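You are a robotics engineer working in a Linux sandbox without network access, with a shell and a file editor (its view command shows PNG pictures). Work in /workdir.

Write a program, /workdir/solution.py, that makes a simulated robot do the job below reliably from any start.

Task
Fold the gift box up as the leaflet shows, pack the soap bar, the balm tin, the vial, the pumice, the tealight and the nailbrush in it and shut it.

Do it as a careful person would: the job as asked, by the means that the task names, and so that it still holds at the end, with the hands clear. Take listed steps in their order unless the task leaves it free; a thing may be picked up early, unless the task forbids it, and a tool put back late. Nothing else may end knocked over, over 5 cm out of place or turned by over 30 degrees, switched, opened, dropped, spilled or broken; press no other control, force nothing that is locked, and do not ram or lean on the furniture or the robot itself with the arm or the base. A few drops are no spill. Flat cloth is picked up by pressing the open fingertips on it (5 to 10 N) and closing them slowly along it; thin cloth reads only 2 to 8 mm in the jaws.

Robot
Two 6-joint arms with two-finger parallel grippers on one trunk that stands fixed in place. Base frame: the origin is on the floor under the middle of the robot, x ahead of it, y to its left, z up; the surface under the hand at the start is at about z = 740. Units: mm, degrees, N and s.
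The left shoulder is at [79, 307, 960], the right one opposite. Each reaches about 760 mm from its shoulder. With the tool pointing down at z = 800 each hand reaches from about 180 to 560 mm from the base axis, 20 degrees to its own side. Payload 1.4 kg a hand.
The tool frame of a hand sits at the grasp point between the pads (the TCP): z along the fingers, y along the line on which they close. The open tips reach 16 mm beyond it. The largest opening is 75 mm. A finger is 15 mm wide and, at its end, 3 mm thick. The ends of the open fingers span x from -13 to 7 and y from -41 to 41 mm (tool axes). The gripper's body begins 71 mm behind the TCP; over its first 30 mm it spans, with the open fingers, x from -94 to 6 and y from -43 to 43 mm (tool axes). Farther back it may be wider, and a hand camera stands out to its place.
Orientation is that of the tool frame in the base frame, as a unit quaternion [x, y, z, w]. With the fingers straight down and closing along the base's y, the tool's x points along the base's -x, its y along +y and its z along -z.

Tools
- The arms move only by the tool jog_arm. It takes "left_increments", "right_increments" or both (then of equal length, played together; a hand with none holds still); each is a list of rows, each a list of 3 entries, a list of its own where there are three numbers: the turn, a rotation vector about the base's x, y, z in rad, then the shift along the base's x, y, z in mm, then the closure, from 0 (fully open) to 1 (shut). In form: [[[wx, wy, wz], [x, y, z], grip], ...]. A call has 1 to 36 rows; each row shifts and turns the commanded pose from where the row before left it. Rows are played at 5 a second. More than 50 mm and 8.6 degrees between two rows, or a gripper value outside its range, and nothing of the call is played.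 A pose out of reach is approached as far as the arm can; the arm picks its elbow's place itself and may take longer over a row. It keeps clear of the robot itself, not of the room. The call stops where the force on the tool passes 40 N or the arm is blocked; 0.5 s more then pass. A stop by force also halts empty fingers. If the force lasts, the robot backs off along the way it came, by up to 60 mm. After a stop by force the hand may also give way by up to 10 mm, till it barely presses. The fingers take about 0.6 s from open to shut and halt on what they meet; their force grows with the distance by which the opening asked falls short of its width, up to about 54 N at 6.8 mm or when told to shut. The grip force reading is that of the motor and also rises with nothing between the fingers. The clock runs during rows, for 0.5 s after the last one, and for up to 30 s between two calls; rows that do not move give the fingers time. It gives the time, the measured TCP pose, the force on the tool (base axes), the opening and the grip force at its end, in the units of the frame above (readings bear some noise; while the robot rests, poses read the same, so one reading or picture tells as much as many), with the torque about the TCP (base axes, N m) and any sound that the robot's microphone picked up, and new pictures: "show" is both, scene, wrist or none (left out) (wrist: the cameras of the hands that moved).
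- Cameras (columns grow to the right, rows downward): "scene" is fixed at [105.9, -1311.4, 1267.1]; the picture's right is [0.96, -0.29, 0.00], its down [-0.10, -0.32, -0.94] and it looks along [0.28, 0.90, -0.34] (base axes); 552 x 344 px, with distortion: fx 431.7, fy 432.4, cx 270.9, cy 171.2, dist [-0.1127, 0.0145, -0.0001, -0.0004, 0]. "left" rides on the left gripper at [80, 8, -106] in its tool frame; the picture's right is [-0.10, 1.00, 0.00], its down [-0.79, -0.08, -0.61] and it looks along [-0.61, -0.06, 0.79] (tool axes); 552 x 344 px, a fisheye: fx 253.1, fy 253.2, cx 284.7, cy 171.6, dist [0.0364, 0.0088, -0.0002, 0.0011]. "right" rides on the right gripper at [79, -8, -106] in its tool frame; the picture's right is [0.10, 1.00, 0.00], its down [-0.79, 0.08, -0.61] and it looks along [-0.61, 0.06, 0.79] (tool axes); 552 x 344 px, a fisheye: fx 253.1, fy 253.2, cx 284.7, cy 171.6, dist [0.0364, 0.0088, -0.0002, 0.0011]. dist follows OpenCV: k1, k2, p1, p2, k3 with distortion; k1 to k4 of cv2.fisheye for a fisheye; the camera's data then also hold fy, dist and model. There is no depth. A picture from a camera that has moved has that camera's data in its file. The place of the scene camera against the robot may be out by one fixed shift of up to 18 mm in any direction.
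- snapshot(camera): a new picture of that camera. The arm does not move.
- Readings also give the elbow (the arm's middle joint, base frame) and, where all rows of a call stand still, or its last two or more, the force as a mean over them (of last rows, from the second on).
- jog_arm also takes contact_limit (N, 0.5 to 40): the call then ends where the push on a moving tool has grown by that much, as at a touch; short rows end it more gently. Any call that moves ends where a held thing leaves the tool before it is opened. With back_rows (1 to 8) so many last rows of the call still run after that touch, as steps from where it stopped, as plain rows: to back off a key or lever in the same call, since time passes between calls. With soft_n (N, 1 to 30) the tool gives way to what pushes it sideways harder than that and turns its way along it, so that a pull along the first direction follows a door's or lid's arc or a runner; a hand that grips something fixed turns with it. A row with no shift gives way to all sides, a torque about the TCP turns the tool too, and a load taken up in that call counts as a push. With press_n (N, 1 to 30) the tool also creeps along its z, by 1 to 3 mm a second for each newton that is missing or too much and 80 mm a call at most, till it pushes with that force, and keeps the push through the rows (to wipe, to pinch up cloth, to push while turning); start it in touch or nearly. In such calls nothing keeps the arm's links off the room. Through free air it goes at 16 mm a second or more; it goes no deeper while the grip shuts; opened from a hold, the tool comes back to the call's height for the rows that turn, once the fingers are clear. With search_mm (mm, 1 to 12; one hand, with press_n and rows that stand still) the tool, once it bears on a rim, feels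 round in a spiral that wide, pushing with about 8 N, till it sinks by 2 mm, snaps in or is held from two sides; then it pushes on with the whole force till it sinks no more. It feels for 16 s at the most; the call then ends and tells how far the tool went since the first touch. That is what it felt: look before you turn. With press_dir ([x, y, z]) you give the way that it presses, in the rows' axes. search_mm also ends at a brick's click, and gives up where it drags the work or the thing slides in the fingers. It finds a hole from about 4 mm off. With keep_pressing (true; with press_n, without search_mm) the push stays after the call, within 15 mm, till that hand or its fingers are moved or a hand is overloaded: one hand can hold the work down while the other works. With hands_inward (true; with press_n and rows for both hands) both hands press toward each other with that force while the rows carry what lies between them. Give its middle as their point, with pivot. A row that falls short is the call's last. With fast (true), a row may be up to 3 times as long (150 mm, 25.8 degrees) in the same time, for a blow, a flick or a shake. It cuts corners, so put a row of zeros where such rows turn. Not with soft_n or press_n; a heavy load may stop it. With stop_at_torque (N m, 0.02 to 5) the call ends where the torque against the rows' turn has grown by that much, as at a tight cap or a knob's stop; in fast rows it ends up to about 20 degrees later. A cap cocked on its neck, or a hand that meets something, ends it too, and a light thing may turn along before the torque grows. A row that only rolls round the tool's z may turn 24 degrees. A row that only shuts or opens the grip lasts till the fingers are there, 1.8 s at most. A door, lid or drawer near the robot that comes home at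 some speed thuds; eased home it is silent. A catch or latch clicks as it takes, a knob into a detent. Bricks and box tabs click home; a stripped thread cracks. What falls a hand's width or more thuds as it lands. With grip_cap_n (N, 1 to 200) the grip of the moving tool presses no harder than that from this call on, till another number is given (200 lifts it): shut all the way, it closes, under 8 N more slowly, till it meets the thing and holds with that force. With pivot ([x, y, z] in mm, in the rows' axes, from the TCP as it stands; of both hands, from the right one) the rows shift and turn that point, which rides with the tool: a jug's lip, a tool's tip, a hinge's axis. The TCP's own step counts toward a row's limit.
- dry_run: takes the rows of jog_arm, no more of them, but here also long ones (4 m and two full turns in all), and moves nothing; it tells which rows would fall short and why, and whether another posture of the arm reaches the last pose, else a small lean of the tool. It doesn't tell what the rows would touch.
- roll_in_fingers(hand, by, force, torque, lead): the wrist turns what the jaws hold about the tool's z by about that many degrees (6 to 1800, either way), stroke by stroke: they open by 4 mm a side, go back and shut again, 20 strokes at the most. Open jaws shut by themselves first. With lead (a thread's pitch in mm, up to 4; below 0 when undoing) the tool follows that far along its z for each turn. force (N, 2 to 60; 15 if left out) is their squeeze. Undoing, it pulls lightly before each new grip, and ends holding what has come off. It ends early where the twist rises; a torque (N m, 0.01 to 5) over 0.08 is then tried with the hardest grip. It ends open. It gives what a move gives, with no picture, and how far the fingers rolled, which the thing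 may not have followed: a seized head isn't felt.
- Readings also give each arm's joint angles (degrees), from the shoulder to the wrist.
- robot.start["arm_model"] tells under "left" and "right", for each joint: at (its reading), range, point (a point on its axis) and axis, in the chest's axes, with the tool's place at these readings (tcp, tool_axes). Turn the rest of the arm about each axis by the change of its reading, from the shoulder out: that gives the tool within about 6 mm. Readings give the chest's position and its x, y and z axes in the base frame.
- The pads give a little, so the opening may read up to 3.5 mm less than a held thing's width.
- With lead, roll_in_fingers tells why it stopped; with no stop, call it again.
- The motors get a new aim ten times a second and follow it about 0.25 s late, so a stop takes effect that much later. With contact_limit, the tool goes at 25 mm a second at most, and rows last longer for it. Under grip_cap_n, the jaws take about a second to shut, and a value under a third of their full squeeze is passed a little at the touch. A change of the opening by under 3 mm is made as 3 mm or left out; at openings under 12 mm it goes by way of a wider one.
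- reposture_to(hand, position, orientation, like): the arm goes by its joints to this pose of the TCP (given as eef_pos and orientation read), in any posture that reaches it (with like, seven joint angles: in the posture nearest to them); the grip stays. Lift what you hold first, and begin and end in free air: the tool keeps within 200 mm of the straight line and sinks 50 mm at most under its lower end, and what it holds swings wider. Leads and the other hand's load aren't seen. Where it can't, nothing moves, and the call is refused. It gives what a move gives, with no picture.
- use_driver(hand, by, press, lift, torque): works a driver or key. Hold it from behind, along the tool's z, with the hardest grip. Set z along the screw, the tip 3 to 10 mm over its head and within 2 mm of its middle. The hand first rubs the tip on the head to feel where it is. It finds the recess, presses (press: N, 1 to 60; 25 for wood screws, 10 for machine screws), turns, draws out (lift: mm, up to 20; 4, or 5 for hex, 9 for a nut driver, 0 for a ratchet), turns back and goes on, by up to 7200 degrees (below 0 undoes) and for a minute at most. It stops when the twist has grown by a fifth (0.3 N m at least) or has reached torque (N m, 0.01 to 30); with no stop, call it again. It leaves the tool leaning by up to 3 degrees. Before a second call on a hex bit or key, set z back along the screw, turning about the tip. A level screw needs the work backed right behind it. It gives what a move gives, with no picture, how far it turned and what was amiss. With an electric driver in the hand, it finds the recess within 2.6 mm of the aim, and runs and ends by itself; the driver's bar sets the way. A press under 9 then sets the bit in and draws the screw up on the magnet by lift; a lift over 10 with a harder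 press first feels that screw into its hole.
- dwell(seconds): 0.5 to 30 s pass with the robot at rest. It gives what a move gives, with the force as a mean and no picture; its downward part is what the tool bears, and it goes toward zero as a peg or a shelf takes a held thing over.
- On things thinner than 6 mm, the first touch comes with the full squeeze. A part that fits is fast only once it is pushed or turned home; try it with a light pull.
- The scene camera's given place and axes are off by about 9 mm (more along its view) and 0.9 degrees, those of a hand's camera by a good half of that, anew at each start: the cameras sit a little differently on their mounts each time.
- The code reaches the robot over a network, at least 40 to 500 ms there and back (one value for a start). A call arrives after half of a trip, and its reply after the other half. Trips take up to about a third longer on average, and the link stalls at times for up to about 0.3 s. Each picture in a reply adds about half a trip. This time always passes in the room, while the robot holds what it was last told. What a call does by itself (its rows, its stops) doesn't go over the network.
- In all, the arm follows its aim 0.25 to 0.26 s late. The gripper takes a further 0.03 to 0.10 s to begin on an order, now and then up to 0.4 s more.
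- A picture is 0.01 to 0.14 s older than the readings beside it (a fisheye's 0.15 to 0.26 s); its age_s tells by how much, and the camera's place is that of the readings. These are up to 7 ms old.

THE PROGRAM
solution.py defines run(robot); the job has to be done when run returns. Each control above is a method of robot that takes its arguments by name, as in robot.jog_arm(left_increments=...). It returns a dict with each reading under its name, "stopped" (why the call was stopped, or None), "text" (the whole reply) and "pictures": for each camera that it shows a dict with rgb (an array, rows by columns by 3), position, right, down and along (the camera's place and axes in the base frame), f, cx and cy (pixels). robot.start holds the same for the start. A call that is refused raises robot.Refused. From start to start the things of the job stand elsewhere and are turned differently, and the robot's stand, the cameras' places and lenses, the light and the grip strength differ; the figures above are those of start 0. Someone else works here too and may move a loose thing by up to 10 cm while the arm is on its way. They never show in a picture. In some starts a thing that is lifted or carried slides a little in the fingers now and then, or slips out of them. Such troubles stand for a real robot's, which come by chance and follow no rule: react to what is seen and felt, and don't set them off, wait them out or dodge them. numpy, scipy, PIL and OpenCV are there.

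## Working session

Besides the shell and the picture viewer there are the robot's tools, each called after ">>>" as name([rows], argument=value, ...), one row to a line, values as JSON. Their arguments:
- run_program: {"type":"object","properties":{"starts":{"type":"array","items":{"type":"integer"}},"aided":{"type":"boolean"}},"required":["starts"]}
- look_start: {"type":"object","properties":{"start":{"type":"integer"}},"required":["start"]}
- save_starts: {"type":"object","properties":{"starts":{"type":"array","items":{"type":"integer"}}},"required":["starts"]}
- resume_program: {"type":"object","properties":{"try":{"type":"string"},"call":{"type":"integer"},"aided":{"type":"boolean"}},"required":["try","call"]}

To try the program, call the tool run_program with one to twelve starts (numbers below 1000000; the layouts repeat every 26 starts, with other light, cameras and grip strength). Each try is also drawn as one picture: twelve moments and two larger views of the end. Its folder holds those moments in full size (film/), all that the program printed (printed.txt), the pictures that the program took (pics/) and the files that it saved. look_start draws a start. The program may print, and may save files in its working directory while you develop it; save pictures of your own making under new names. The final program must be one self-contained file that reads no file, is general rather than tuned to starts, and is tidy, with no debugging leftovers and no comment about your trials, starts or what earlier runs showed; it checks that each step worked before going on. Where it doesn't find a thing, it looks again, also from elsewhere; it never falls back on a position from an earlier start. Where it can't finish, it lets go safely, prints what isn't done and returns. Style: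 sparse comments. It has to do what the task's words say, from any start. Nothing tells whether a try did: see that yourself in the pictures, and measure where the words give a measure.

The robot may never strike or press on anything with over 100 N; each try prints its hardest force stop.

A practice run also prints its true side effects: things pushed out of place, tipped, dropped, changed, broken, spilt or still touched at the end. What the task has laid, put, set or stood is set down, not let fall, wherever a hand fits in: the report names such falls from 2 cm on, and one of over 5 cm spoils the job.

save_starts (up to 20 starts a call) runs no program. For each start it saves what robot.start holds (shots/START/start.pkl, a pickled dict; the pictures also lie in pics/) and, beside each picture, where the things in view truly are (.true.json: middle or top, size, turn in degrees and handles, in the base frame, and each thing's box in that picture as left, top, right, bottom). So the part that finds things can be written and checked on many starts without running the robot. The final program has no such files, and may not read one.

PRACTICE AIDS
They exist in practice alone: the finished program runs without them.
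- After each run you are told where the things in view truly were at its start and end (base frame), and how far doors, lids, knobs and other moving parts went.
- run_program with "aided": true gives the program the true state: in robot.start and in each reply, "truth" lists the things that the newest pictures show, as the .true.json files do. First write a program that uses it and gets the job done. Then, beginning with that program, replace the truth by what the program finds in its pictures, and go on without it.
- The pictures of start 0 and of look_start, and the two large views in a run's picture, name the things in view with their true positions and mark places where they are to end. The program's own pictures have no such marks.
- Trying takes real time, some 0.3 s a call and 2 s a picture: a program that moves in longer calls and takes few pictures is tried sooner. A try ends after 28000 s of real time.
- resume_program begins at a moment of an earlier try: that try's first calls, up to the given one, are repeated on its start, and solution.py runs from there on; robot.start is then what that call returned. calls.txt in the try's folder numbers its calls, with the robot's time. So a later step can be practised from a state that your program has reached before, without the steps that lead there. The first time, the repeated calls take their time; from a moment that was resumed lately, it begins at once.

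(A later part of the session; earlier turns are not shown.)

```bash
cd /workdir && wc -l src/*.py && cat src/a_geom.py src/b_arm.py src/c_box.py
```

```text
   108 src/a_geom.py
   111 src/b_arm.py
    78 src/c_box.py
   248 src/d_see.py
   179 src/e_cell.py
   383 src/f_moves.py
   148 src/g_look.py
   172 src/g_survey.py
   496 src/h_fold.py
   131 src/i_pack.py
   117 src/j_job.py
    12 src/z_run.py
  2183 total
from collections import namedtuple
from copy import copy
from functools import lru_cache, partial
from itertools import chain, islice

import cv2
import numpy as np
from scipy import ndimage
from scipy.spatial.distance import cdist
from scipy.spatial.transform import Rotation

# ---------------------------------------------------------------- geometry

TABLE = 740.0
DOWN = np.diag([-1.0, 1.0, -1.0])
HANDS = ("left", "right")


class Trouble(Exception):
    """A step that could not be done."""


def vec(*a):
    return np.array(a, float)


def unit(v):
    return v / (np.linalg.norm(v, axis=-1, keepdims=True) + 1e-12)


def skew(a):
    return np.array([[0, -a[2], a[1]], [a[2], 0, -a[0]], [-a[1], a[0], 0]])


def turn(axis, deg):
    k, t = skew(axis), np.radians(deg)
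    return np.eye(3) + np.sin(t) * k + (1 - np.cos(t)) * k @ k


def spin(v):
    """Rotation matrix of a rotation vector in degrees."""
    n = np.linalg.norm(v)
    return turn(v / n, n) if n > 1e-9 else np.eye(3)


def spin_of(R):
    return np.degrees(Rotation.from_matrix(R).as_rotvec())


def rx(deg):
    return turn((1, 0, 0), deg)


def ry(deg):
    return turn((0, 1, 0), deg)


def rz(deg):
    return turn((0, 0, 1), deg)


def sin(deg):
    return np.sin(np.radians(deg))


def cos(deg):
    return np.cos(np.radians(deg))


def heading(v):
    return np.degrees(np.arctan2(v[1], v[0]))


def wrap(deg, period=360):
    return (deg + period / 2) % period - period / 2


def slopes(f, x, step=1e-3):
    y = f(x)
    return np.array([(f(x + step * e) - y) / step for e in np.eye(len(x))]).T


def sample(img, uv):
    return ndimage.map_coordinates(img, [uv[..., 1], uv[..., 0]], order=1, mode="nearest")


class Picture:
    """A hand camera's picture with its fisheye lens; points are given in the camera's axes."""

    def __init__(self, data, rgb, white):
        self.rgb, self.white = rgb, white
        self.k = np.asarray(data["dist"], float)
        self.f = vec(data["f"], data["fy"])
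        self.c = vec(data["cx"], data["cy"])
        self.size = vec(*self.rgb.shape[1::-1])

    def stretch(self, t):
        k = self.k
        return 1 + t ** 2 * (k[0] + t ** 2 * (k[1] + t ** 2 * (k[2] + t ** 2 * k[3])))

    def pixels(self, X):
        r = np.hypot(X[..., 0], X[..., 1]) + 1e-9
        t = np.arctan2(r, X[..., 2])
        return X[..., :2] * (t * self.stretch(t) / r)[..., None] * self.f + self.c

    def holds(self, uv, rim=4):
        inside = np.all((uv > rim) & (uv < self.size - 1 - rim), axis=-1)
        return inside & (np.linalg.norm(uv - self.c, axis=-1) < 285 - rim)


# ---------------------------------------------------------------- arms

WORK = vec(380, 0, TABLE)
# What differs between an arm's readings and its true pose: joint zeros, sag of the wrist,
# turn and shift of its foot, turn and shift of its camera.
ARM_SPREAD = np.r_[0.5, 1.2, 1.2, 3.5, 1.5, 3.0, 0.1, 0.2, [0.9] * 3, [9.0] * 3, [0.4] * 3, [6.0] * 3]
BACKLASH = vec(0.1, 0, 0, 0, 0.07, 0.04)
FRICTION = vec(0.15, 0.3, 0.25, 0.25, 0.28, 0.2)
STIFFNESS = vec(80, 80, 80, 10, 10, 10)
# An arm that trails its command by much more than this counts as blocked.
LONGEST_LEAD = 88


class Arm:
    def __init__(self, name, start):
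        model, chest = start["arm_model"][name], np.array(start["chest position"])
        self.name, self.side = name, 1 if name == "left" else -1
        self.used = [i for i, a in enumerate(model["axis"]) if np.linalg.norm(a) > 0.5]
        self.zero = np.array(model["at"])[self.used]
        self.low, self.high = np.array(model["range"])[self.used].T
        self.points = np.array(model["point"])[self.used] + chest
        self.axes = unit(np.array(model["axis"])[self.used])
        self.p0 = np.array(start[name + "_eef_pos"], float)
        self.R0 = Rotation.from_matrix(np.array(model["tool_axes"]).T).as_matrix()
        self.cross = [(skew(a), skew(a) @ skew(a)) for a in self.axes]
        along = unit(vec(-0.6093, -0.0596 * self.side, 0.7907))
        right = unit(np.cross(np.cross(along, vec(-0.0975 * self.side, 0.9952, 0)), along))
        self.mount = vec(79.7, 7.8 * self.side, -106.5), np.array([right, np.cross(along, right), along]).T
        self.errors = np.zeros(len(ARM_SPREAD))
        self.q, self.trend = self.zero.copy(), np.zeros(6)
        self.goal, self.trim, self.bias = self.q.copy(), np.zeros(6), np.zeros(6)
        self.sent = self.chain(self.q)[:2]
        self.grip, self.width, self.exit, self.hold, self.load = 0.0, 75.0, [], None, np.zeros((0, 4))

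    def chain(self, q):
        """Tool pose, joint points and joint axes as the readings have them."""
        R, t, points, axes = np.eye(3), np.zeros(3), np.zeros((6, 3)), np.zeros((6, 3))
        angles = np.radians(q - self.zero)
        for j, (k, kk) in enumerate(self.cross):
            points[j], axes[j] = R @ self.points[j] + t, R @ self.axes[j]
            R = R @ (np.eye(3) + np.sin(angles[j]) * k + (1 - np.cos(angles[j])) * kk)
            t = points[j] - R @ self.points[j]
        return R @ self.p0 + t, R @ self.R0, points, axes

    def true_chain(self, q, errors=None):
        e = self.errors if errors is None else errors
        p, R, points, axes = self.chain(q)
        lever = p + R @ (-40, 0, -100) - points[3:5]
        load = 0.011 * (lever[:, 0] * axes[3:5, 1] - lever[:, 1] * axes[3:5, 0])
        q = q + e[:6]
        q[3:5] += (0.2 + e[6:8]) * load
        p, R, points, axes = self.chain(q)
        Q = spin(e[8:11])
        shift = WORK - Q @ WORK + e[11:14]
        return Q @ p + shift, Q @ R, points @ Q.T + shift, axes @ Q.T

    def pose(self, errors=None, q=None):
        return self.true_chain(self.q - BACKLASH * self.trend if q is None else q, errors)[:2]

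    def camera_on_tool(self, e):
        return self.mount[0] + e[3:], spin(e[:3]) @ self.mount[1]

    def camera(self, errors=None, q=None):
        e = self.errors if errors is None else errors
        (p, R), (mp, mR) = self.pose(e, q), self.camera_on_tool(e[14:])
        return p + R @ mp, R @ mR

    def room(self, q):
        return min((q - self.low).min(), (self.high - q).min(), q[2] - 24, 65 - abs(q[4] - 90))

    def solve(self, p, R, q=None, chain=None):
        """Joint angles for a true pose and their least distance from a limit (below 0: no reach)."""
        if q is None:
            out = heading(p - self.points[0])
            roll = wrap(heading(-R[:, 0]) - out)
            q = vec(out * self.axes[0][2], 30, 95, 35, 90, 0)
            q[5] = np.clip(roll * np.sign(self.chain(q)[3][5, 2]), -110, 110)
        for _ in range(30):
            pp, RR, points, axes = (chain or self.true_chain)(q)
            miss = np.r_[p - pp, 3.5 * spin_of(R @ RR.T)]
            if miss @ miss < 0.01:
                return q, self.room(q)
            J = np.vstack([np.radians(np.cross(axes, pp - points)).T, 3.5 * axes.T])
            step = J.T @ np.linalg.solve(J @ J.T + 0.01 * np.eye(6), miss)
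            q = q + step * min(1, 25 / np.abs(step).max())
        return q, -100.0

    def strain(self, q, point, push):
        """How far the joints' aims must lead for a point of the tool to push with that force."""
        p, R, points, axes = self.true_chain(q)
        levers = np.cross(axes, p + R @ point - points)
        lead = levers @ push / 1000 / STIFFNESS
        return np.degrees(lead) * min(1, LONGEST_LEAD / (np.linalg.norm(lead @ levers) + 1e-9))

    def pushing(self, point):
        """The force that the joints' lag tells at a point of the tool."""
        p, R, points, axes = self.true_chain(self.q)
        torque = np.radians(self.goal + self.bias + self.trim - FRICTION * self.trend - self.q) * STIFFNESS
        weight = 1 / (FRICTION * STIFFNESS)
        return np.linalg.lstsq(weight[:, None] * np.cross(axes, p + R @ point - points) / 1000, weight * torque, rcond=None)[0]

    def read(self, reply):
        q = np.array(reply[self.name + "_joint angles"], float)[self.used]
        p, _, points, axes = self.chain(q)
        J = np.radians(np.cross(axes, p - points)).T
        q = q + J.T @ np.linalg.solve(J @ J.T + 25 * np.eye(3), np.array(reply[self.name + "_eef_pos"]) - p)
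        self.trend = np.clip(self.trend + (q - self.q) / 0.15, -1, 1)
        self.q, self.width = q, reply[self.name + "_grip_width"]
        self.force = np.array(reply.get(self.name + "_mean force", reply[self.name + "_contact_force"]), float)


# ---------------------------------------------------------------- the box
# Box frame: origin on the table under the middle of the floor, u toward the lid, v to the left.

CARD = 3.0


def mirrored(half):
    return half + [(u, -v) for u, v in half[::-1]]


def make_panels():
    """name: (parent, point on the crease, axis that folds it up, outline when flat)."""
    panels = {
        "floor": (None, (0, 0), (1, 0), mirrored([(-76.6, 106.4), (76.6, 106.4)])),
        "front": ("floor", (-76.6, 0), (0, 1), mirrored([(-125.7, 108.3), (-76.6, 108.3)])),
        "top": ("front", (-125.7, 0), (0, 1), mirrored([(-132.4, 104), (-125.7, 104)])),
        "inner": ("top", (-132.4, 0), (0, 1), mirrored(
            [(-180.5, 41), (-183.4, 43), (-183.4, 74), (-180.5, 76), (-180.5, 101.2), (-132.4, 104)])),
        "back": ("floor", (76.6, 0), (0, -1), mirrored([(76.6, 106.4), (126, 106.4)])),
        "lid": ("back", (126, 0), (0, -1), mirrored([(126, 101.7), (269.5, 101.7)])),
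        "flap": ("lid", (269.5, 0), (0, -1), mirrored([(269.5, 97.2), (310.7, 85)])),
    }
    for s, tag in ((1, "L"), (-1, "R")):
        for name, parent, point, axis, outline in (
            ("side", "floor", (0, 106.4), (s, 0), [(-73.2, 106.4), (-73.2, 155.8), (73.2, 155.8), (73.2, 106.4)]),
            ("fear", "side" + tag, (-73.2, 0), (0, 1),
             [(-133.6, 109.7), (-133.6, 144), (-113.7, 153.9), (-73.2, 153.9), (-73.2, 109.7)]),
            ("bear", "side" + tag, (73.2, 0), (0, -1),
             [(73.2, 109.7), (73.2, 153.8), (111, 153.8), (131, 143.7), (131, 109.7)]),
            ("wing", "lid", (0, 101.7), (s, 0),
             [(133.5, 101.7), (134.3, 107.4), (140.4, 118.7), (152.1, 128.6), (165.7, 136.7), (179, 142.9),
              (247.8, 142.9), (263.6, 101.7)]),
        ):
            panels[name + tag] = (parent, (point[0], s * point[1]), axis, [(u, s * v) for u, v in outline][::s])
    return {n: (p, vec(*pt, CARD / 2), vec(*ax, 0), np.array(o, float)) for n, (p, pt, ax, o) in panels.items()}


PANELS = make_panels()
CREASES = list(PANELS)[1:]
FLAT = dict.fromkeys(CREASES, 0.0)


def fold_frames(angles):
    """For each panel the (R, t) that takes its flat place to its folded one."""
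    return frames_at(*(angles[name] for name in CREASES))


@lru_cache(maxsize=256)
def frames_at(*angles):
    frames = {"floor": (np.eye(3), np.zeros(3))}
    for name, angle in zip(CREASES, angles):
        parent, point, axis, _ = PANELS[name]
        (R, t), Q = frames[parent], turn(axis, angle)
        frames[name] = R @ Q, t + R @ (point - Q @ point)
    return frames


def on_panel(angles, name, u, v, w=CARD / 2):
    R, t = fold_frames(angles)[name]
    return R @ vec(u, v, w) + t


def hull_lines(outline):
    hull = cv2.convexHull(outline.astype(np.float32))[:, 0].astype(float)
    along = unit(np.roll(hull, -1, 0) - hull)
    out = np.c_[along[:, 1], -along[:, 0]]
    return out, (hull * out).sum(1)


HULLS = {name: hull_lines(panel[3]) for name, panel in PANELS.items()}


def outside(name, uv):
    """How far flat points lie outside a panel's hull."""
    out, reach = HULLS[name]
    return (uv @ out.T - reach).max(-1)
```

```bash
cd /workdir && cat src/e_cell.py src/f_moves.py
```

```text
# ---------------------------------------------------------------- robot and belief

TIP = vec(-0.5, 0, 16)
# A point of the tool at a place in the box frame, with the tool's axes, its closure, its push and the creases' angles then.
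Aim = namedtuple("Aim", "at R point grip push shape", defaults=(TIP, None, np.zeros(3), None))
ONE_VIEW = np.diag(np.r_[[0.15] * 3, [0.7] * 3] ** 2)


class Cell:
    """The two arms, and a Gaussian belief about their errors and the box's place."""

    def __init__(self, robot):
        self.robot, self.reply = robot, robot.start
        self.arms = {h: Arm(h, robot.start) for h in HANDS}
        self.left, self.right = self.arms["left"], self.arms["right"]
        for arm in self.arms.values():
            arm.read(robot.start)
        self.box = WORK * (1, 1, 0)
        self.angles = dict(FLAT)
        self.cover = np.diag(np.r_[ARM_SPREAD, ARM_SPREAD, 12, 12, 3] ** 2)
        self.clicks = 0

    def other(self, arm):
        return self.right if arm is self.left else self.left

    def part(self, arm):
        return np.arange(len(ARM_SPREAD)) + (0 if arm is self.left else len(ARM_SPREAD))

    def to_world(self, p, R=np.eye(3)):
        B = rz(self.box[2])
        return B @ p + vec(*self.box[:2], TABLE), B @ R

    def to_box(self, p, R=np.eye(3), box=None):
        box = self.box if box is None else box
        B = rz(-box[2])
        return B @ (p - vec(*box[:2], TABLE)), B @ R

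    def correct(self, index, H, cover, x, after):
        """Take in a fit that moved H @ state (prior covariance cover) by x and left the covariance after."""
        gain = self.cover[:, index] @ H.T @ np.linalg.inv(cover)
        step = gain @ x
        self.cover = self.cover - gain @ (cover - after) @ gain.T
        for arm in self.arms.values():
            arm.errors = arm.errors + step[self.part(arm)]
        self.box = self.box + step[-3:]

    def learn_mount(self, arm, pic):
        fit = fit_fingers(pic, arm)
        if fit:
            index = self.part(arm)[14:]
            cover = self.cover[np.ix_(index, index)]
            H, noise = np.eye(6), np.linalg.inv(fit[1]) + np.diag([0.05] * 3 + [0.3] * 3) ** 2
            K = cover @ np.linalg.inv(cover + noise)
            self.correct(index, H, cover, K @ (fit[0] - arm.errors[14:]), cover - K @ cover)
        return fit is not None

    @property
    def belief(self):
        return self.box, dict(self.angles), self.cover.copy(), self.left.errors, self.right.errors

    @belief.setter
    def belief(self, belief):
        self.box, angles, cover, self.left.errors, self.right.errors = belief
        self.angles, self.cover = dict(angles), cover.copy()

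    def forget_box(self, mm, deg):
        self.cover[-3:], self.cover[:, -3:] = 0, 0
        self.cover[-3:, -3:] = np.diag([mm, mm, deg]) ** 2

    def glimpse_box(self, arm, pic, loose, mm, deg):
        """Bring the box's place and loose creases (name: spread) near to what a hand picture shows."""
        votes, camera = card_votes(pic), arm.camera()
        x0, spread = np.r_[self.box, [self.angles[n] for n in loose]], np.r_[mm, mm, deg, list(loose.values())]

        def score(x):
            mask = silhouette(pic, *self.to_box(*camera, x[:3]), {**self.angles, **dict(zip(loose, x[3:]))})
            return (votes * mask).sum() - 3 * (((x - x0) / spread) ** 2).sum()

        x = max((climb(score, x0 + np.r_[0, 0, 0, k * spread[3:]], spread) for k in ((0, -1, 1) if loose else (0,))), key=lambda r: r[0])[1]
        self.box, self.angles = x[:3], {**self.angles, **dict(zip(loose, x[3:]))}

    def see_box(self, arm, pic, loose=None):
        """Update the belief from a hand picture; None if the box is not as expected."""
        index = np.r_[self.part(arm), -3, -2, -1]
        x0 = np.r_[arm.errors, self.box]
        eye, axes = self.to_box(*arm.camera())

        def view(x):
            e, A = self.to_box(*arm.camera(x[:-3]), x[-3:])
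            return np.r_[spin_of(A @ axes.T), e - eye]

        H = slopes(view, x0)
        cover = H @ self.cover[np.ix_(index, index)] @ H.T + ONE_VIEW
        fit = fit_box(pic, eye, axes, cover, self.angles, loose or {})
        self.last_fit = fit
        if not fit or fit["count"] < 30 or fit["share"] < 0.45 or fit["x"] @ np.linalg.solve(cover, fit["x"]) > 45:
            return None
        self.correct(index, H, cover, fit["x"], fit["cover"])
        self.angles = fit["angles"]
        return fit

    def take(self, reply):
        self.clicks += str(reply.get("heard")).count("click")
        self.reply = reply
        for arm in self.arms.values():
            arm.read(reply)
            if reply["stopped"] or any(k.startswith(arm.name + " hand out of reach") for k in reply):
                arm.goal, arm.trim, arm.bias, arm.sent = arm.q.copy(), np.zeros(6), np.zeros(6), arm.chain(arm.q)[:2]
        return reply

    def play(self, tracks, rest=0, show=None, **options):
        """Play joint tracks {arm: [(q, grip, bias), ...]} together, one entry a row."""
        if self.robot is None:
            for arm, track in tracks.items():
                arm.goal, arm.grip, arm.bias = track[-1] if track else (arm.goal, arm.grip, arm.bias)
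                arm.q = arm.goal
            return {"stopped": None}
        count = max(len(t) for t in tracks.values()) + rest
        for first in range(0, count, 36):
            call = dict(options)
            for arm, track in tracks.items():
                rows = []
                for k in range(first, min(count, first + 36)):
                    q, arm.grip, arm.bias = track[min(k, len(track) - 1)] if track else (arm.goal, arm.grip, arm.bias)
                    arm.trim = np.clip(arm.trim + q - arm.goal, np.minimum(arm.trim, -FRICTION), np.maximum(arm.trim, FRICTION))
                    arm.goal = q
                    p, R = arm.chain(q + arm.trim + arm.bias)[:2]
                    w, shift = spin_of(R @ arm.sent[1].T), p - arm.sent[0]
                    w, shift = np.array([w, shift]) / max(1, np.linalg.norm(w) / 8.5, np.linalg.norm(shift) / 49)
                    rows.append([np.radians(w).tolist(), shift.tolist(), float(arm.grip)])
                    arm.sent = arm.sent[0] + shift, spin(w) @ arm.sent[1]
                call[arm.name + "_increments"] = rows
            if show and first + 36 >= count:
                call["show"] = show
            reply = self.take(self.robot.jog_arm(**call))
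            if reply["stopped"]:
                break
        return reply

    def tool_pose(self, aim):
        return self.to_world(aim.at - aim.R @ aim.point, aim.R)

    def joints(self, arm, aim, near=None):
        q, room = arm.solve(*self.tool_pose(aim), near)
        if room < 1:
            raise Trouble(f"the {arm.name} hand cannot reach {aim.at.round()} of the box")
        return q

    def sweep(self, plans, step):
        """Joint tracks along straight lines through each arm's aims, in step with each other."""
        tracks = {arm: [(arm.goal, arm.grip, arm.bias)] for arm in plans}
        for aims in zip(*plans.values()):
            legs, size = [], 0
            for arm, aim in zip(plans, aims):
                q, grip, bias = tracks[arm][-1]
                p, R = self.to_box(*arm.true_chain(q)[:2])
                wide = 0 if aim.grip is None else aim.grip - grip
                point = aim.point + (0, 37.5 * wide * np.sign(aim.point[1]), 0)
                p, w = p + R @ point, spin_of(aim.R @ R.T)
                lead = arm.strain(self.joints(arm, aim, q), aim.point, rz(self.box[2]) @ aim.push) - bias
                size = max(size, np.linalg.norm(aim.at - p) / step, np.linalg.norm(w) / min(6.0, step), np.abs(lead).max() / 1.5)
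                legs.append((arm, aim, p, R, point, w, grip, wide, bias, lead))
            for arm, aim, p, R, point, w, grip, wide, bias, lead in legs:
                for t in np.linspace(0, 1, int(size) + 2)[1:]:
                    between = Aim(p + t * (aim.at - p), spin(t * w) @ R, point + t * (aim.point - point))
                    tracks[arm].append((self.joints(arm, between, tracks[arm][-1][0]), grip + t * wide, bias + t * lead))
        return {arm: track[1:] for arm, track in tracks.items()}

    def settle(self, *arms, within=1.2):
        """Work off what the soft joints leave between goal and reading."""
        for _ in range(3):
            off = [a for a in arms if np.linalg.norm(a.chain(a.q)[0] - a.chain(a.goal)[0]) > within]
            if not off:
                break
            for arm in off:
                arm.trim = np.clip(arm.trim + 0.9 * (arm.goal - arm.q), -2, 2)
            self.play({arm: [] for arm in off}, rest=1)


# ---------------------------------------------------------------- keeping clear


def make_hand():
    """Balls that cover a hand: place in the tool frame, radius, and the finger that carries each (or 0)."""
    balls = []
    for s in (1, -1):
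        for h, t in ((2, 3.2), (14, 5.5), (28, 8.3), (42, 13.5), (56, 19), (68, 24)):
            balls += [(7 - t / 2, s * t / 2, 16 - h, t / 2, s), (-h / 2, s * t / 3, 16 - h, 1 + t / 3, s),
                      (-5 - h, s * t / 4, 16 - h, 1 + t / 3, s)]
        balls.append((-87, s * 21, -56, 8, s))
    balls += [(x, s * y, z, 9, 0) for x, y, z in ((-85, 35, -76), (-58, 36, -75), (-32, 37, -73), (-4, 34, -69), (-44, 25, -112)) for s in (1, -1)]
    balls += [(x, 0, z, r, 0) for x, z, r in ((-88, -72, 9), (-88, -107, 9), (-2, -75, 9), (-2, -112, 9), (-44, -95, 22), (-43, -130, 22),
                                              (32, -120, 9), (60, -126, 9), (80, -110, 10), (92, -121, 13))]
    return np.array(balls, float)


HAND = make_hand()
FINGERS = int(np.count_nonzero(HAND[:, 4]))
# Balls over the forearm and the two links of the wrist, each in its own frame.
LINKS = (vec((0, 27, -243, 80), (0, 12, -150, 32), (0, 25, -105, 34), (0, 16, -50, 40), (0, -3, 0, 48)),
         vec((0, -49, 70, 27), (0, -77, 56, 28), *[(s * x, y, z, r) for x, y, z, r in ((20, -25, 4, 27), (21, -72, 85, 11), (11, -91, 82, 15)) for s in (1, -1)]),
         vec((17, 0, 0, 29), (-22, 0, -15, 27), (-44, 0, 8, 30)))
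LINK_RADII = np.concatenate(LINKS)[:, 3]
# Something to stay above: middle, heading, half sizes and top.
Block = namedtuple("Block", "at turn half top")
TRUNK = Block(vec(-145, 0), 0, vec(300, 420), 850)
SHOULDERS = [Block(vec(60, y), 0, vec(45, 45), 1020) for y in (-300, 300)]
PARKED = vec(-12, 0, 90, 75, 90, 0)
UP = vec(0, 0, 1)
SHUT = 1.0


def tool(yaw, lean_u=0.0, lean_v=0.0):
    """Tool axes: the fingers' slanted edge faces yaw, and the hand leans toward +u and +v by so many degrees."""
    return spin(vec(-lean_v, lean_u, 0)) @ rz(yaw) @ DOWN


def beyond(block, xy):
    """How far places lie outside a block."""
    X = np.abs((xy - block.at) @ rz(block.turn)[:2, :2]) - block.half
    return np.linalg.norm(np.maximum(X, 0), axis=-1) + np.minimum(X.max(-1), 0)


def gap_to_blocks(balls, blocks):
    gap = np.inf
    for block in blocks:
        out, over = beyond(block, balls[:, :2]), balls[:, 2] - block.top
        gap = min(gap, (np.hypot(np.maximum(out, 0), np.maximum(over, 0)) + np.minimum(np.maximum(out, over), 0) - balls[:, 3]).min())
    return gap


def closure(width):
    return 1 - width / 75


def low_corner(R, y=0.0):
    """The lowest point of a fingertip's end."""
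    return vec(-0.5 - 7 * np.clip(R[2, 0] / 0.1, -1, 1), y, 16)


def make_skin():
    """Points on the four long edges of the shut fingers, from the middle of their tip."""
    h = np.arange(0, 71, 2.0)
    thick = np.interp(h, (0, 30, 40, 71), (3, 8.3, 12.8, 25.6))
    return np.concatenate([np.c_[x, s * thick, -h] for s in (1, -1) for x in (7.5 + 0 * h, -7.5 - h)])


FINGER_SKIN = make_skin()


def by_cost(*ranges):
    """All combinations of (values, best, cost per unit), the cheapest first."""
    grid = np.array(np.meshgrid(*[r[0] for r in ranges], indexing="ij"), float).reshape(len(ranges), -1).T
    cost = sum(((grid[:, k] - best) * weight) ** 2 for k, (_, best, weight) in enumerate(ranges))
    return grid[np.argsort(cost, kind="stable")]


def arm_points(hand, p, R, at, axes):
    yaw = axes[4] * np.sign(axes[4] @ (at[4] - at[3]))
    frames = (at[3], axes[3], unit(at[3] - at[2])), (at[3], axes[3], yaw), (at[4], yaw, R[:, 2])
    return np.concatenate([p + hand @ R.T] + [o + link[:, :3] @ (x, skew(z) @ x, z) for link, (o, x, z) in zip(LINKS, frames)])


def gap_between(a, b):
    """Between two arms' balls; the robot itself keeps a margin free, going by its readings."""
    reach = a[:, None, 3] + b[None, :, 3]
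    return min((cdist(a[:, :3], b[:, :3]) - reach).min(), (cdist(a[:, 4:], b[:, 4:]) - reach).min() - 3)


def paces(a, b):
    """The distance between two sets of joint angles, in steps of about a centimetre."""
    return np.abs((b - a) / (1.5, 1.5, 2, 3, 4, 6)).max(-1)


def grow_path(arm, goal, clear):
    """Grow two random trees of joint angles toward each other."""
    random, trees = np.random.default_rng(0), [[[arm.goal]], [[goal]]]

    def extend(tree, q):
        branch = tree[int(np.argmin(paces(np.array([b[-1] for b in tree]), q)))]
        q = branch[-1] + (q - branch[-1]) * min(1, 5 / (paces(branch[-1], q) + 1e-9))
        if arm.room(q) > 0 and clear(branch[-1], q):
            tree.append(branch + [q])
            return True

    for k in range(900):
        near, far = trees[k % 2], trees[1 - k % 2]
        if extend(near, near[random.integers(len(near))][-1] + random.normal(size=6) * (12, 12, 16, 24, 24, 36)):
            while extend(far, near[-1][-1]):
                if paces(far[-1][-1], near[-1][-1]) < 1e-3:
                    rough, path = trees[0][-1] + trees[1][-1][-2::-1], [arm.goal]
                    while len(rough) > 1:
                        rough = rough[next(n for n in range(len(rough) - 1, 0, -1) if n == 1 or clear(rough[0], rough[n])):]
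                        path.append(rough[0])
                    return path


class Mover(Cell):
    """Chooses poses that are in reach and clear, and travels between them."""

    def __init__(self, robot):
        super().__init__(robot)
        self.blocks = {"trunk": TRUNK}
        self.holder = self.held = self.pressing = None
        self.room, self.margin = np.inf, 0

    def rehearse(self, step, box):
        """The least room that a step would have with the box at a place; nothing moves."""
        twin = copy(self)
        twin.arms = {name: copy(arm) for name, arm in self.arms.items()}
        twin.left, twin.right = twin.arms.values()
        twin.robot, twin.holder, twin.box, twin.angles, twin.room = None, None, box, dict(self.angles), np.inf
        for arm in twin.arms.values():
            arm.goal, arm.exit = PARKED, []
        try:
            step(twin)
        except Trouble:
            return -np.inf
        return twin.room

    def need(self, arm, room):
        self.room = min(self.room, room)
        if room < 2:
            raise Trouble(f"the {arm.name} hand has no room for its next move")

    def expect(self, arm, low, high, what):
        if self.robot and not low <= arm.width <= high:
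            raise Trouble(f"the {arm.name} hand does not feel {what} between its fingers")

    def balls(self, arm, q=None, grip=None):
        """Balls over hand and forearm: true place, radius, and place as the readings have it."""
        local = HAND[:, :3] + np.outer(HAND[:, 4], (0, 37.5 * (1 - (arm.grip if grip is None else grip)), 0))
        local, q = np.r_[local, arm.load[:, :3]], arm.goal if q is None else q
        true, read = arm_points(local, *arm.true_chain(q)), arm_points(local, *arm.chain(q))
        return np.c_[true, np.r_[HAND[:, 3], arm.load[:, 3], LINK_RADII], read]

    def gap_to_box(self, balls, angles, skip=()):
        P, gap = (balls[:, :3] - vec(*self.box[:2], TABLE)) @ rz(self.box[2]), np.inf
        for name, (R, t) in fold_frames(angles).items():
            if name not in skip:
                X = (P - t) @ R
                gap = min(gap, (np.hypot(np.maximum(outside(name, X[:, :2]), 0), X[:, 2] - CARD / 2) - balls[:, 3]).min())
        return gap - CARD / 2

    def gap_to_trunk(self, balls):
        return gap_to_blocks(balls[:, [4, 5, 6, 3]], [TRUNK, *SHOULDERS]) - 11.5

    def gap_to_room(self, balls):
        low = (balls[:, 2] - balls[:, 3]).min()
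        return min(low - TABLE, gap_to_blocks(balls, [block for block in self.blocks.values() if block.top > low - 30]))

    def fingers(self, aim, grip=None):
        """The balls over the fingers alone, at an aim."""
        p, R = self.tool_pose(aim)
        local = HAND[:FINGERS, :3] + np.outer(HAND[:FINGERS, 4], (0, 37.5 * (1 - (aim.grip if grip is None else grip)), 0))
        return np.c_[p + local @ R.T, HAND[:FINGERS, 3]]

    def rate(self, arm, aims, avoid=None, shapes=None, least=-np.inf):
        """The least room along aims (mm, or like amounts), and the balls that the arm sweeps."""
        q, grip, room, swept = None, arm.grip, np.inf if aims else -np.inf, []
        for aim in aims:
            q, free = arm.solve(*self.tool_pose(aim), q)
            room = min(room, 2.5 * free)
            if room < least:
                break
            grip = grip if aim.grip is None else aim.grip
            balls = self.balls(arm, q, grip)
            lead = arm.strain(q, aim.point, rz(self.box[2]) @ aim.push)
            swept += [balls[9:], self.balls(arm, q + lead, grip)[FINGERS:] if aim.push.any() else balls[-1:]]
            room = min(room, 2.5 * arm.room(q + lead), self.gap_to_room(balls[FINGERS:]), 2 - self.margin + self.gap_to_trunk(np.concatenate(swept[-2:])),
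                       self.gap_to_room(balls[:FINGERS][HAND[:FINGERS, 2] < -20]),
                       *[5 + self.gap_to_box(balls[FINGERS:], shape) for shape in ([aim.shape or self.angles] + (shapes or []))])
            if avoid is not None:
                room = min(room, *[gap_between(b, avoid) - self.margin for b in swept[-2:]])
            if room < least:
                break
        return room, np.concatenate(swept or [np.zeros((0, 7))])

    def fitting(self, arm, options, make, enough=14, **limits):
        """(room, option, swept balls): first those with room enough, in their order, then the tight ones."""
        tight = []
        for option in options:
            room, swept = self.rate(arm, make(*option), least=2, **limits)
            if room >= enough:
                yield room, option, swept
            elif room >= 2:
                tight.append((room, option, swept))
        yield from sorted(tight, key=lambda t: -t[0])

    def choose(self, arm, options, make, **limits):
        room, option, _ = next(self.fitting(arm, options, make, **limits), (0, None, None))
        self.need(arm, room)
        return option

    def way(self, arm, goal, grip):
        """Joint angles to pass through on a clear way to the goal, or None."""
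        if self.robot is None:
            return [goal]
        others, known = self.balls(self.other(arm)), {}

        def gap(q):
            balls = self.balls(arm, q, grip)
            return vec(self.gap_to_room(balls), self.gap_to_box(balls, self.angles), gap_between(balls, others), self.gap_to_trunk(balls))

        ends = [(q, np.maximum(gap(q) - (3, 3, 1, 2), (-30, -30, -2, -3))) for q in (arm.goal, goal)]

        def free(q):
            need = np.min([least + max(0, paces(q, end) - 4) * vec(1, 1, 0.5, 0.3) for end, least in ends] + [(14, 14, 14, 5)], axis=0)
            return (gap(q) > need).all()

        def clear(a, b):
            key = a.tobytes() + b.tobytes()
            if key not in known:
                count = int(paces(a, b)) + 1
                known[key] = all(free(a + (b - a) * k / count) for k in sorted(range(1, count + 1), key=lambda k: k * 7 % count))
            return known[key]

        def asides(q):
            shifts = [vec(-out, -up, -fold, 0, 0, 0) for out in (0, 20, 45) for up, fold in ((0, 0), (8, 0), (18, 0), (30, -10))]
            return [np.clip(q + d, arm.low + 2, arm.high - 2) for d in shifts]

        paths = sorted(([arm.goal, a, b, goal] for a in asides(arm.goal) for b in asides(goal)),
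                       key=lambda path: sum(map(paces, path, path[1:])))
        path = next((p for p in paths if clear(p[0], p[1]) and clear(p[2], p[3]) and clear(p[1], p[2])), None)
        path = path or grow_path(arm, goal, clear)
        return path and path[1:]

    def travel(self, arm, goal, grip=None, alone=False, **options):
        """Go through free air to joint angles or an aim, sending the other arm aside if need be."""
        self.leave(arm)
        if isinstance(goal, Aim):
            goal, grip = self.joints(arm, goal), goal.grip
        grip, other = arm.grip if grip is None else grip, self.other(arm)
        if not alone and not other.exit and gap_between(self.balls(arm, goal, grip), self.balls(other)) < 20:
            self.park(other)
        path = self.way(arm, goal, min(grip, arm.grip))
        if path is None and not alone:
            self.park(other)
            path = self.way(arm, goal, min(grip, arm.grip))
        if path is None:
            raise Trouble(f"the {arm.name} hand finds no clear way")
        track, q0 = [], arm.goal
        for q in path:
            poses = [arm.chain(q0 + t * (q - q0))[:2] for t in np.linspace(0, 1, 7)]
            size = max(max(np.linalg.norm(b[0] - a[0]) / 40, np.linalg.norm(spin_of(b[1] @ a[1].T)) / 7.5)
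                       for a, b in zip(poses, poses[1:]))
            count = int(np.ceil(6 * size - 1e-6))
            track += [(q0 + (q - q0) * k / count, grip, np.zeros(6)) for k in range(1, count + 1)]
            q0 = q
        return self.run({arm: track or [(goal, grip, np.zeros(6))]}, **{"rest": 1, **options})

    def park(self, arm):
        if arm.exit or paces(arm.goal, PARKED) > 2:
            self.travel(arm, PARKED, alone=True)

    def run(self, tracks, **options):
        """Play tracks that must not be stopped."""
        reply = self.play(tracks, **options)
        ends = {arm: track[-1:] for arm, track in tracks.items() if track}
        if not reply["stopped"] and 0 < max([0] + [paces(arm.goal, end[0][0]) for arm, end in ends.items()]) < 3:
            reply = self.play(ends, **{**options, "rest": 2})
        if reply["stopped"]:
            raise Trouble("a move was stopped: " + str(reply["stopped"]))
        for arm, end in ends.items():
            if paces(arm.goal, end[0][0]) > 0.7:
                self.margin += 4
                raise Trouble(f"the {arm.name} hand fell short of where it was sent")
        return reply

    def move(self, arm, aims, step=12.0, **options):
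        return self.together({arm: aims}, step, **options)

    def together(self, plans, step=12.0, **options):
        return self.run(self.sweep(plans, step), **options)

    def insist(self, arm, aims, step, **options):
        """Move through aims although card slides between the pads."""
        for aim in aims:
            for _ in range(3):
                stopped = self.play(self.sweep({arm: [aim]}, step), **options)["stopped"]
                if not stopped:
                    break
                if "held thing" not in stopped:
                    raise Trouble("a move was stopped: " + stopped)

    def leave(self, *arms):
        """Let go of the box."""
        plans = {arm: arm.exit for arm in arms if arm.exit}
        for arm in plans:
            arm.exit, self.holder = [], None if arm is self.holder else self.holder
        if len({len(aims) for aims in plans.values()}) > 1:
            groups = [{arm: aims} for arm, aims in plans.items()]
        else:
            groups = [plans] if plans else []
        for group in groups:
            self.together({arm: aims[:-1] for arm, aims in group.items()}, rest=2)
            self.together({arm: aims[-1:] for arm, aims in group.items()}, 14)

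    def wait(self, seconds):
        if self.robot:
            self.take(self.robot.dwell(seconds=seconds))

    def back_off(self):
        """After trouble: loosen the grips and draw both hands up and away from whatever they touch."""
        self.holder = None
        for arm in self.arms.values():
            p, R = self.to_box(*arm.true_chain(arm.goal)[:2])
            grip = min(arm.grip, max(0, closure(arm.width + 16)))
            arm.exit, arm.hold, arm.load = [], None, arm.load[:0]
            away = unit(UP - R[:, 2])
            for shift in 0 * away, 30 * away, 75 * away + (0, 25 * arm.side, 0):
                if self.gap_to_box(self.balls(arm), self.angles) < 25 or p[2] < 70:
                    try:
                        self.play(self.sweep({arm: [Aim(p + shift, R, np.zeros(3), grip)]}, 8), rest=2, grip_cap_n=200)
                    except Trouble:
                        break

    def hold_aims(self, arm, force, u, v, yaw, lean_u, lean_v):
        R = tool(arm.side * yaw, lean_u, arm.side * lean_v)
        at, tip = vec(u, v, CARD), low_corner(R)
        return [Aim(at + (0, 0, 62), R, tip, 1.0), Aim(at + (0, 0, 9), R, tip), Aim(at, R, tip, push=vec(0, 0, -3)),
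                Aim(at, R, tip, push=vec(0, 0, -force))]

    def prepare(self, arm, options, make, places, force):
        """Bring a hand to the start of its best option while the other presses the box's floor down at one of the places."""
        other, best = self.other(arm), (0, None, None)
        leans = by_cost((range(-80, 81, 20), -20, 0.4), (range(-45, 16, 15), -10, 1), (range(0, 41, 10), 20, 1),
                        (range(len(places)), 0, 15))
        holds = [(*places[int(k)], *o) for *o, k in leans[:200]]
        if self.holder is other and self.held[:2] in places:
            holds.insert(0, self.held)

        def pressing(*hold):
            down = self.hold_aims(other, force, *hold)
            fingers = self.fingers(down[-1], SHUT)
            return down[::-3] if min(self.gap_to_box(fingers, shape, ("floor",)) for shape in shapes) > 6 else []

        for room, option, swept in islice(self.fitting(arm, options, make), 8):
            shapes = [aim.shape for aim in make(*option) if aim.shape] + [self.angles]
            free, hold, _ = next(self.fitting(other, holds, pressing, 10, avoid=swept, shapes=shapes), (0, None, None))
            best = max(best, (min(room, free), option, hold), key=lambda b: b[0])
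            if best[0] >= 10:
                break
        self.note(arm, best)
        room, option, hold = best
        self.need(arm, room)
        if self.holder is not other or hold is not self.held:
            self.leave(other)
        self.travel(arm, make(*option)[0])
        down = self.hold_aims(other, force, *hold)
        if self.holder is None:
            self.travel(other, down[0], alone=True)
            self.move(other, down[1:2], 16)
        self.move(other, down[3 if self.holder else 2:], 5, rest=1)
        self.holder, self.held, self.pressing = other, hold, down[-1]
        other.exit = [down[2], down[1], down[0]._replace(grip=None)]
        return option

    def note(self, arm, best):
        pass
```

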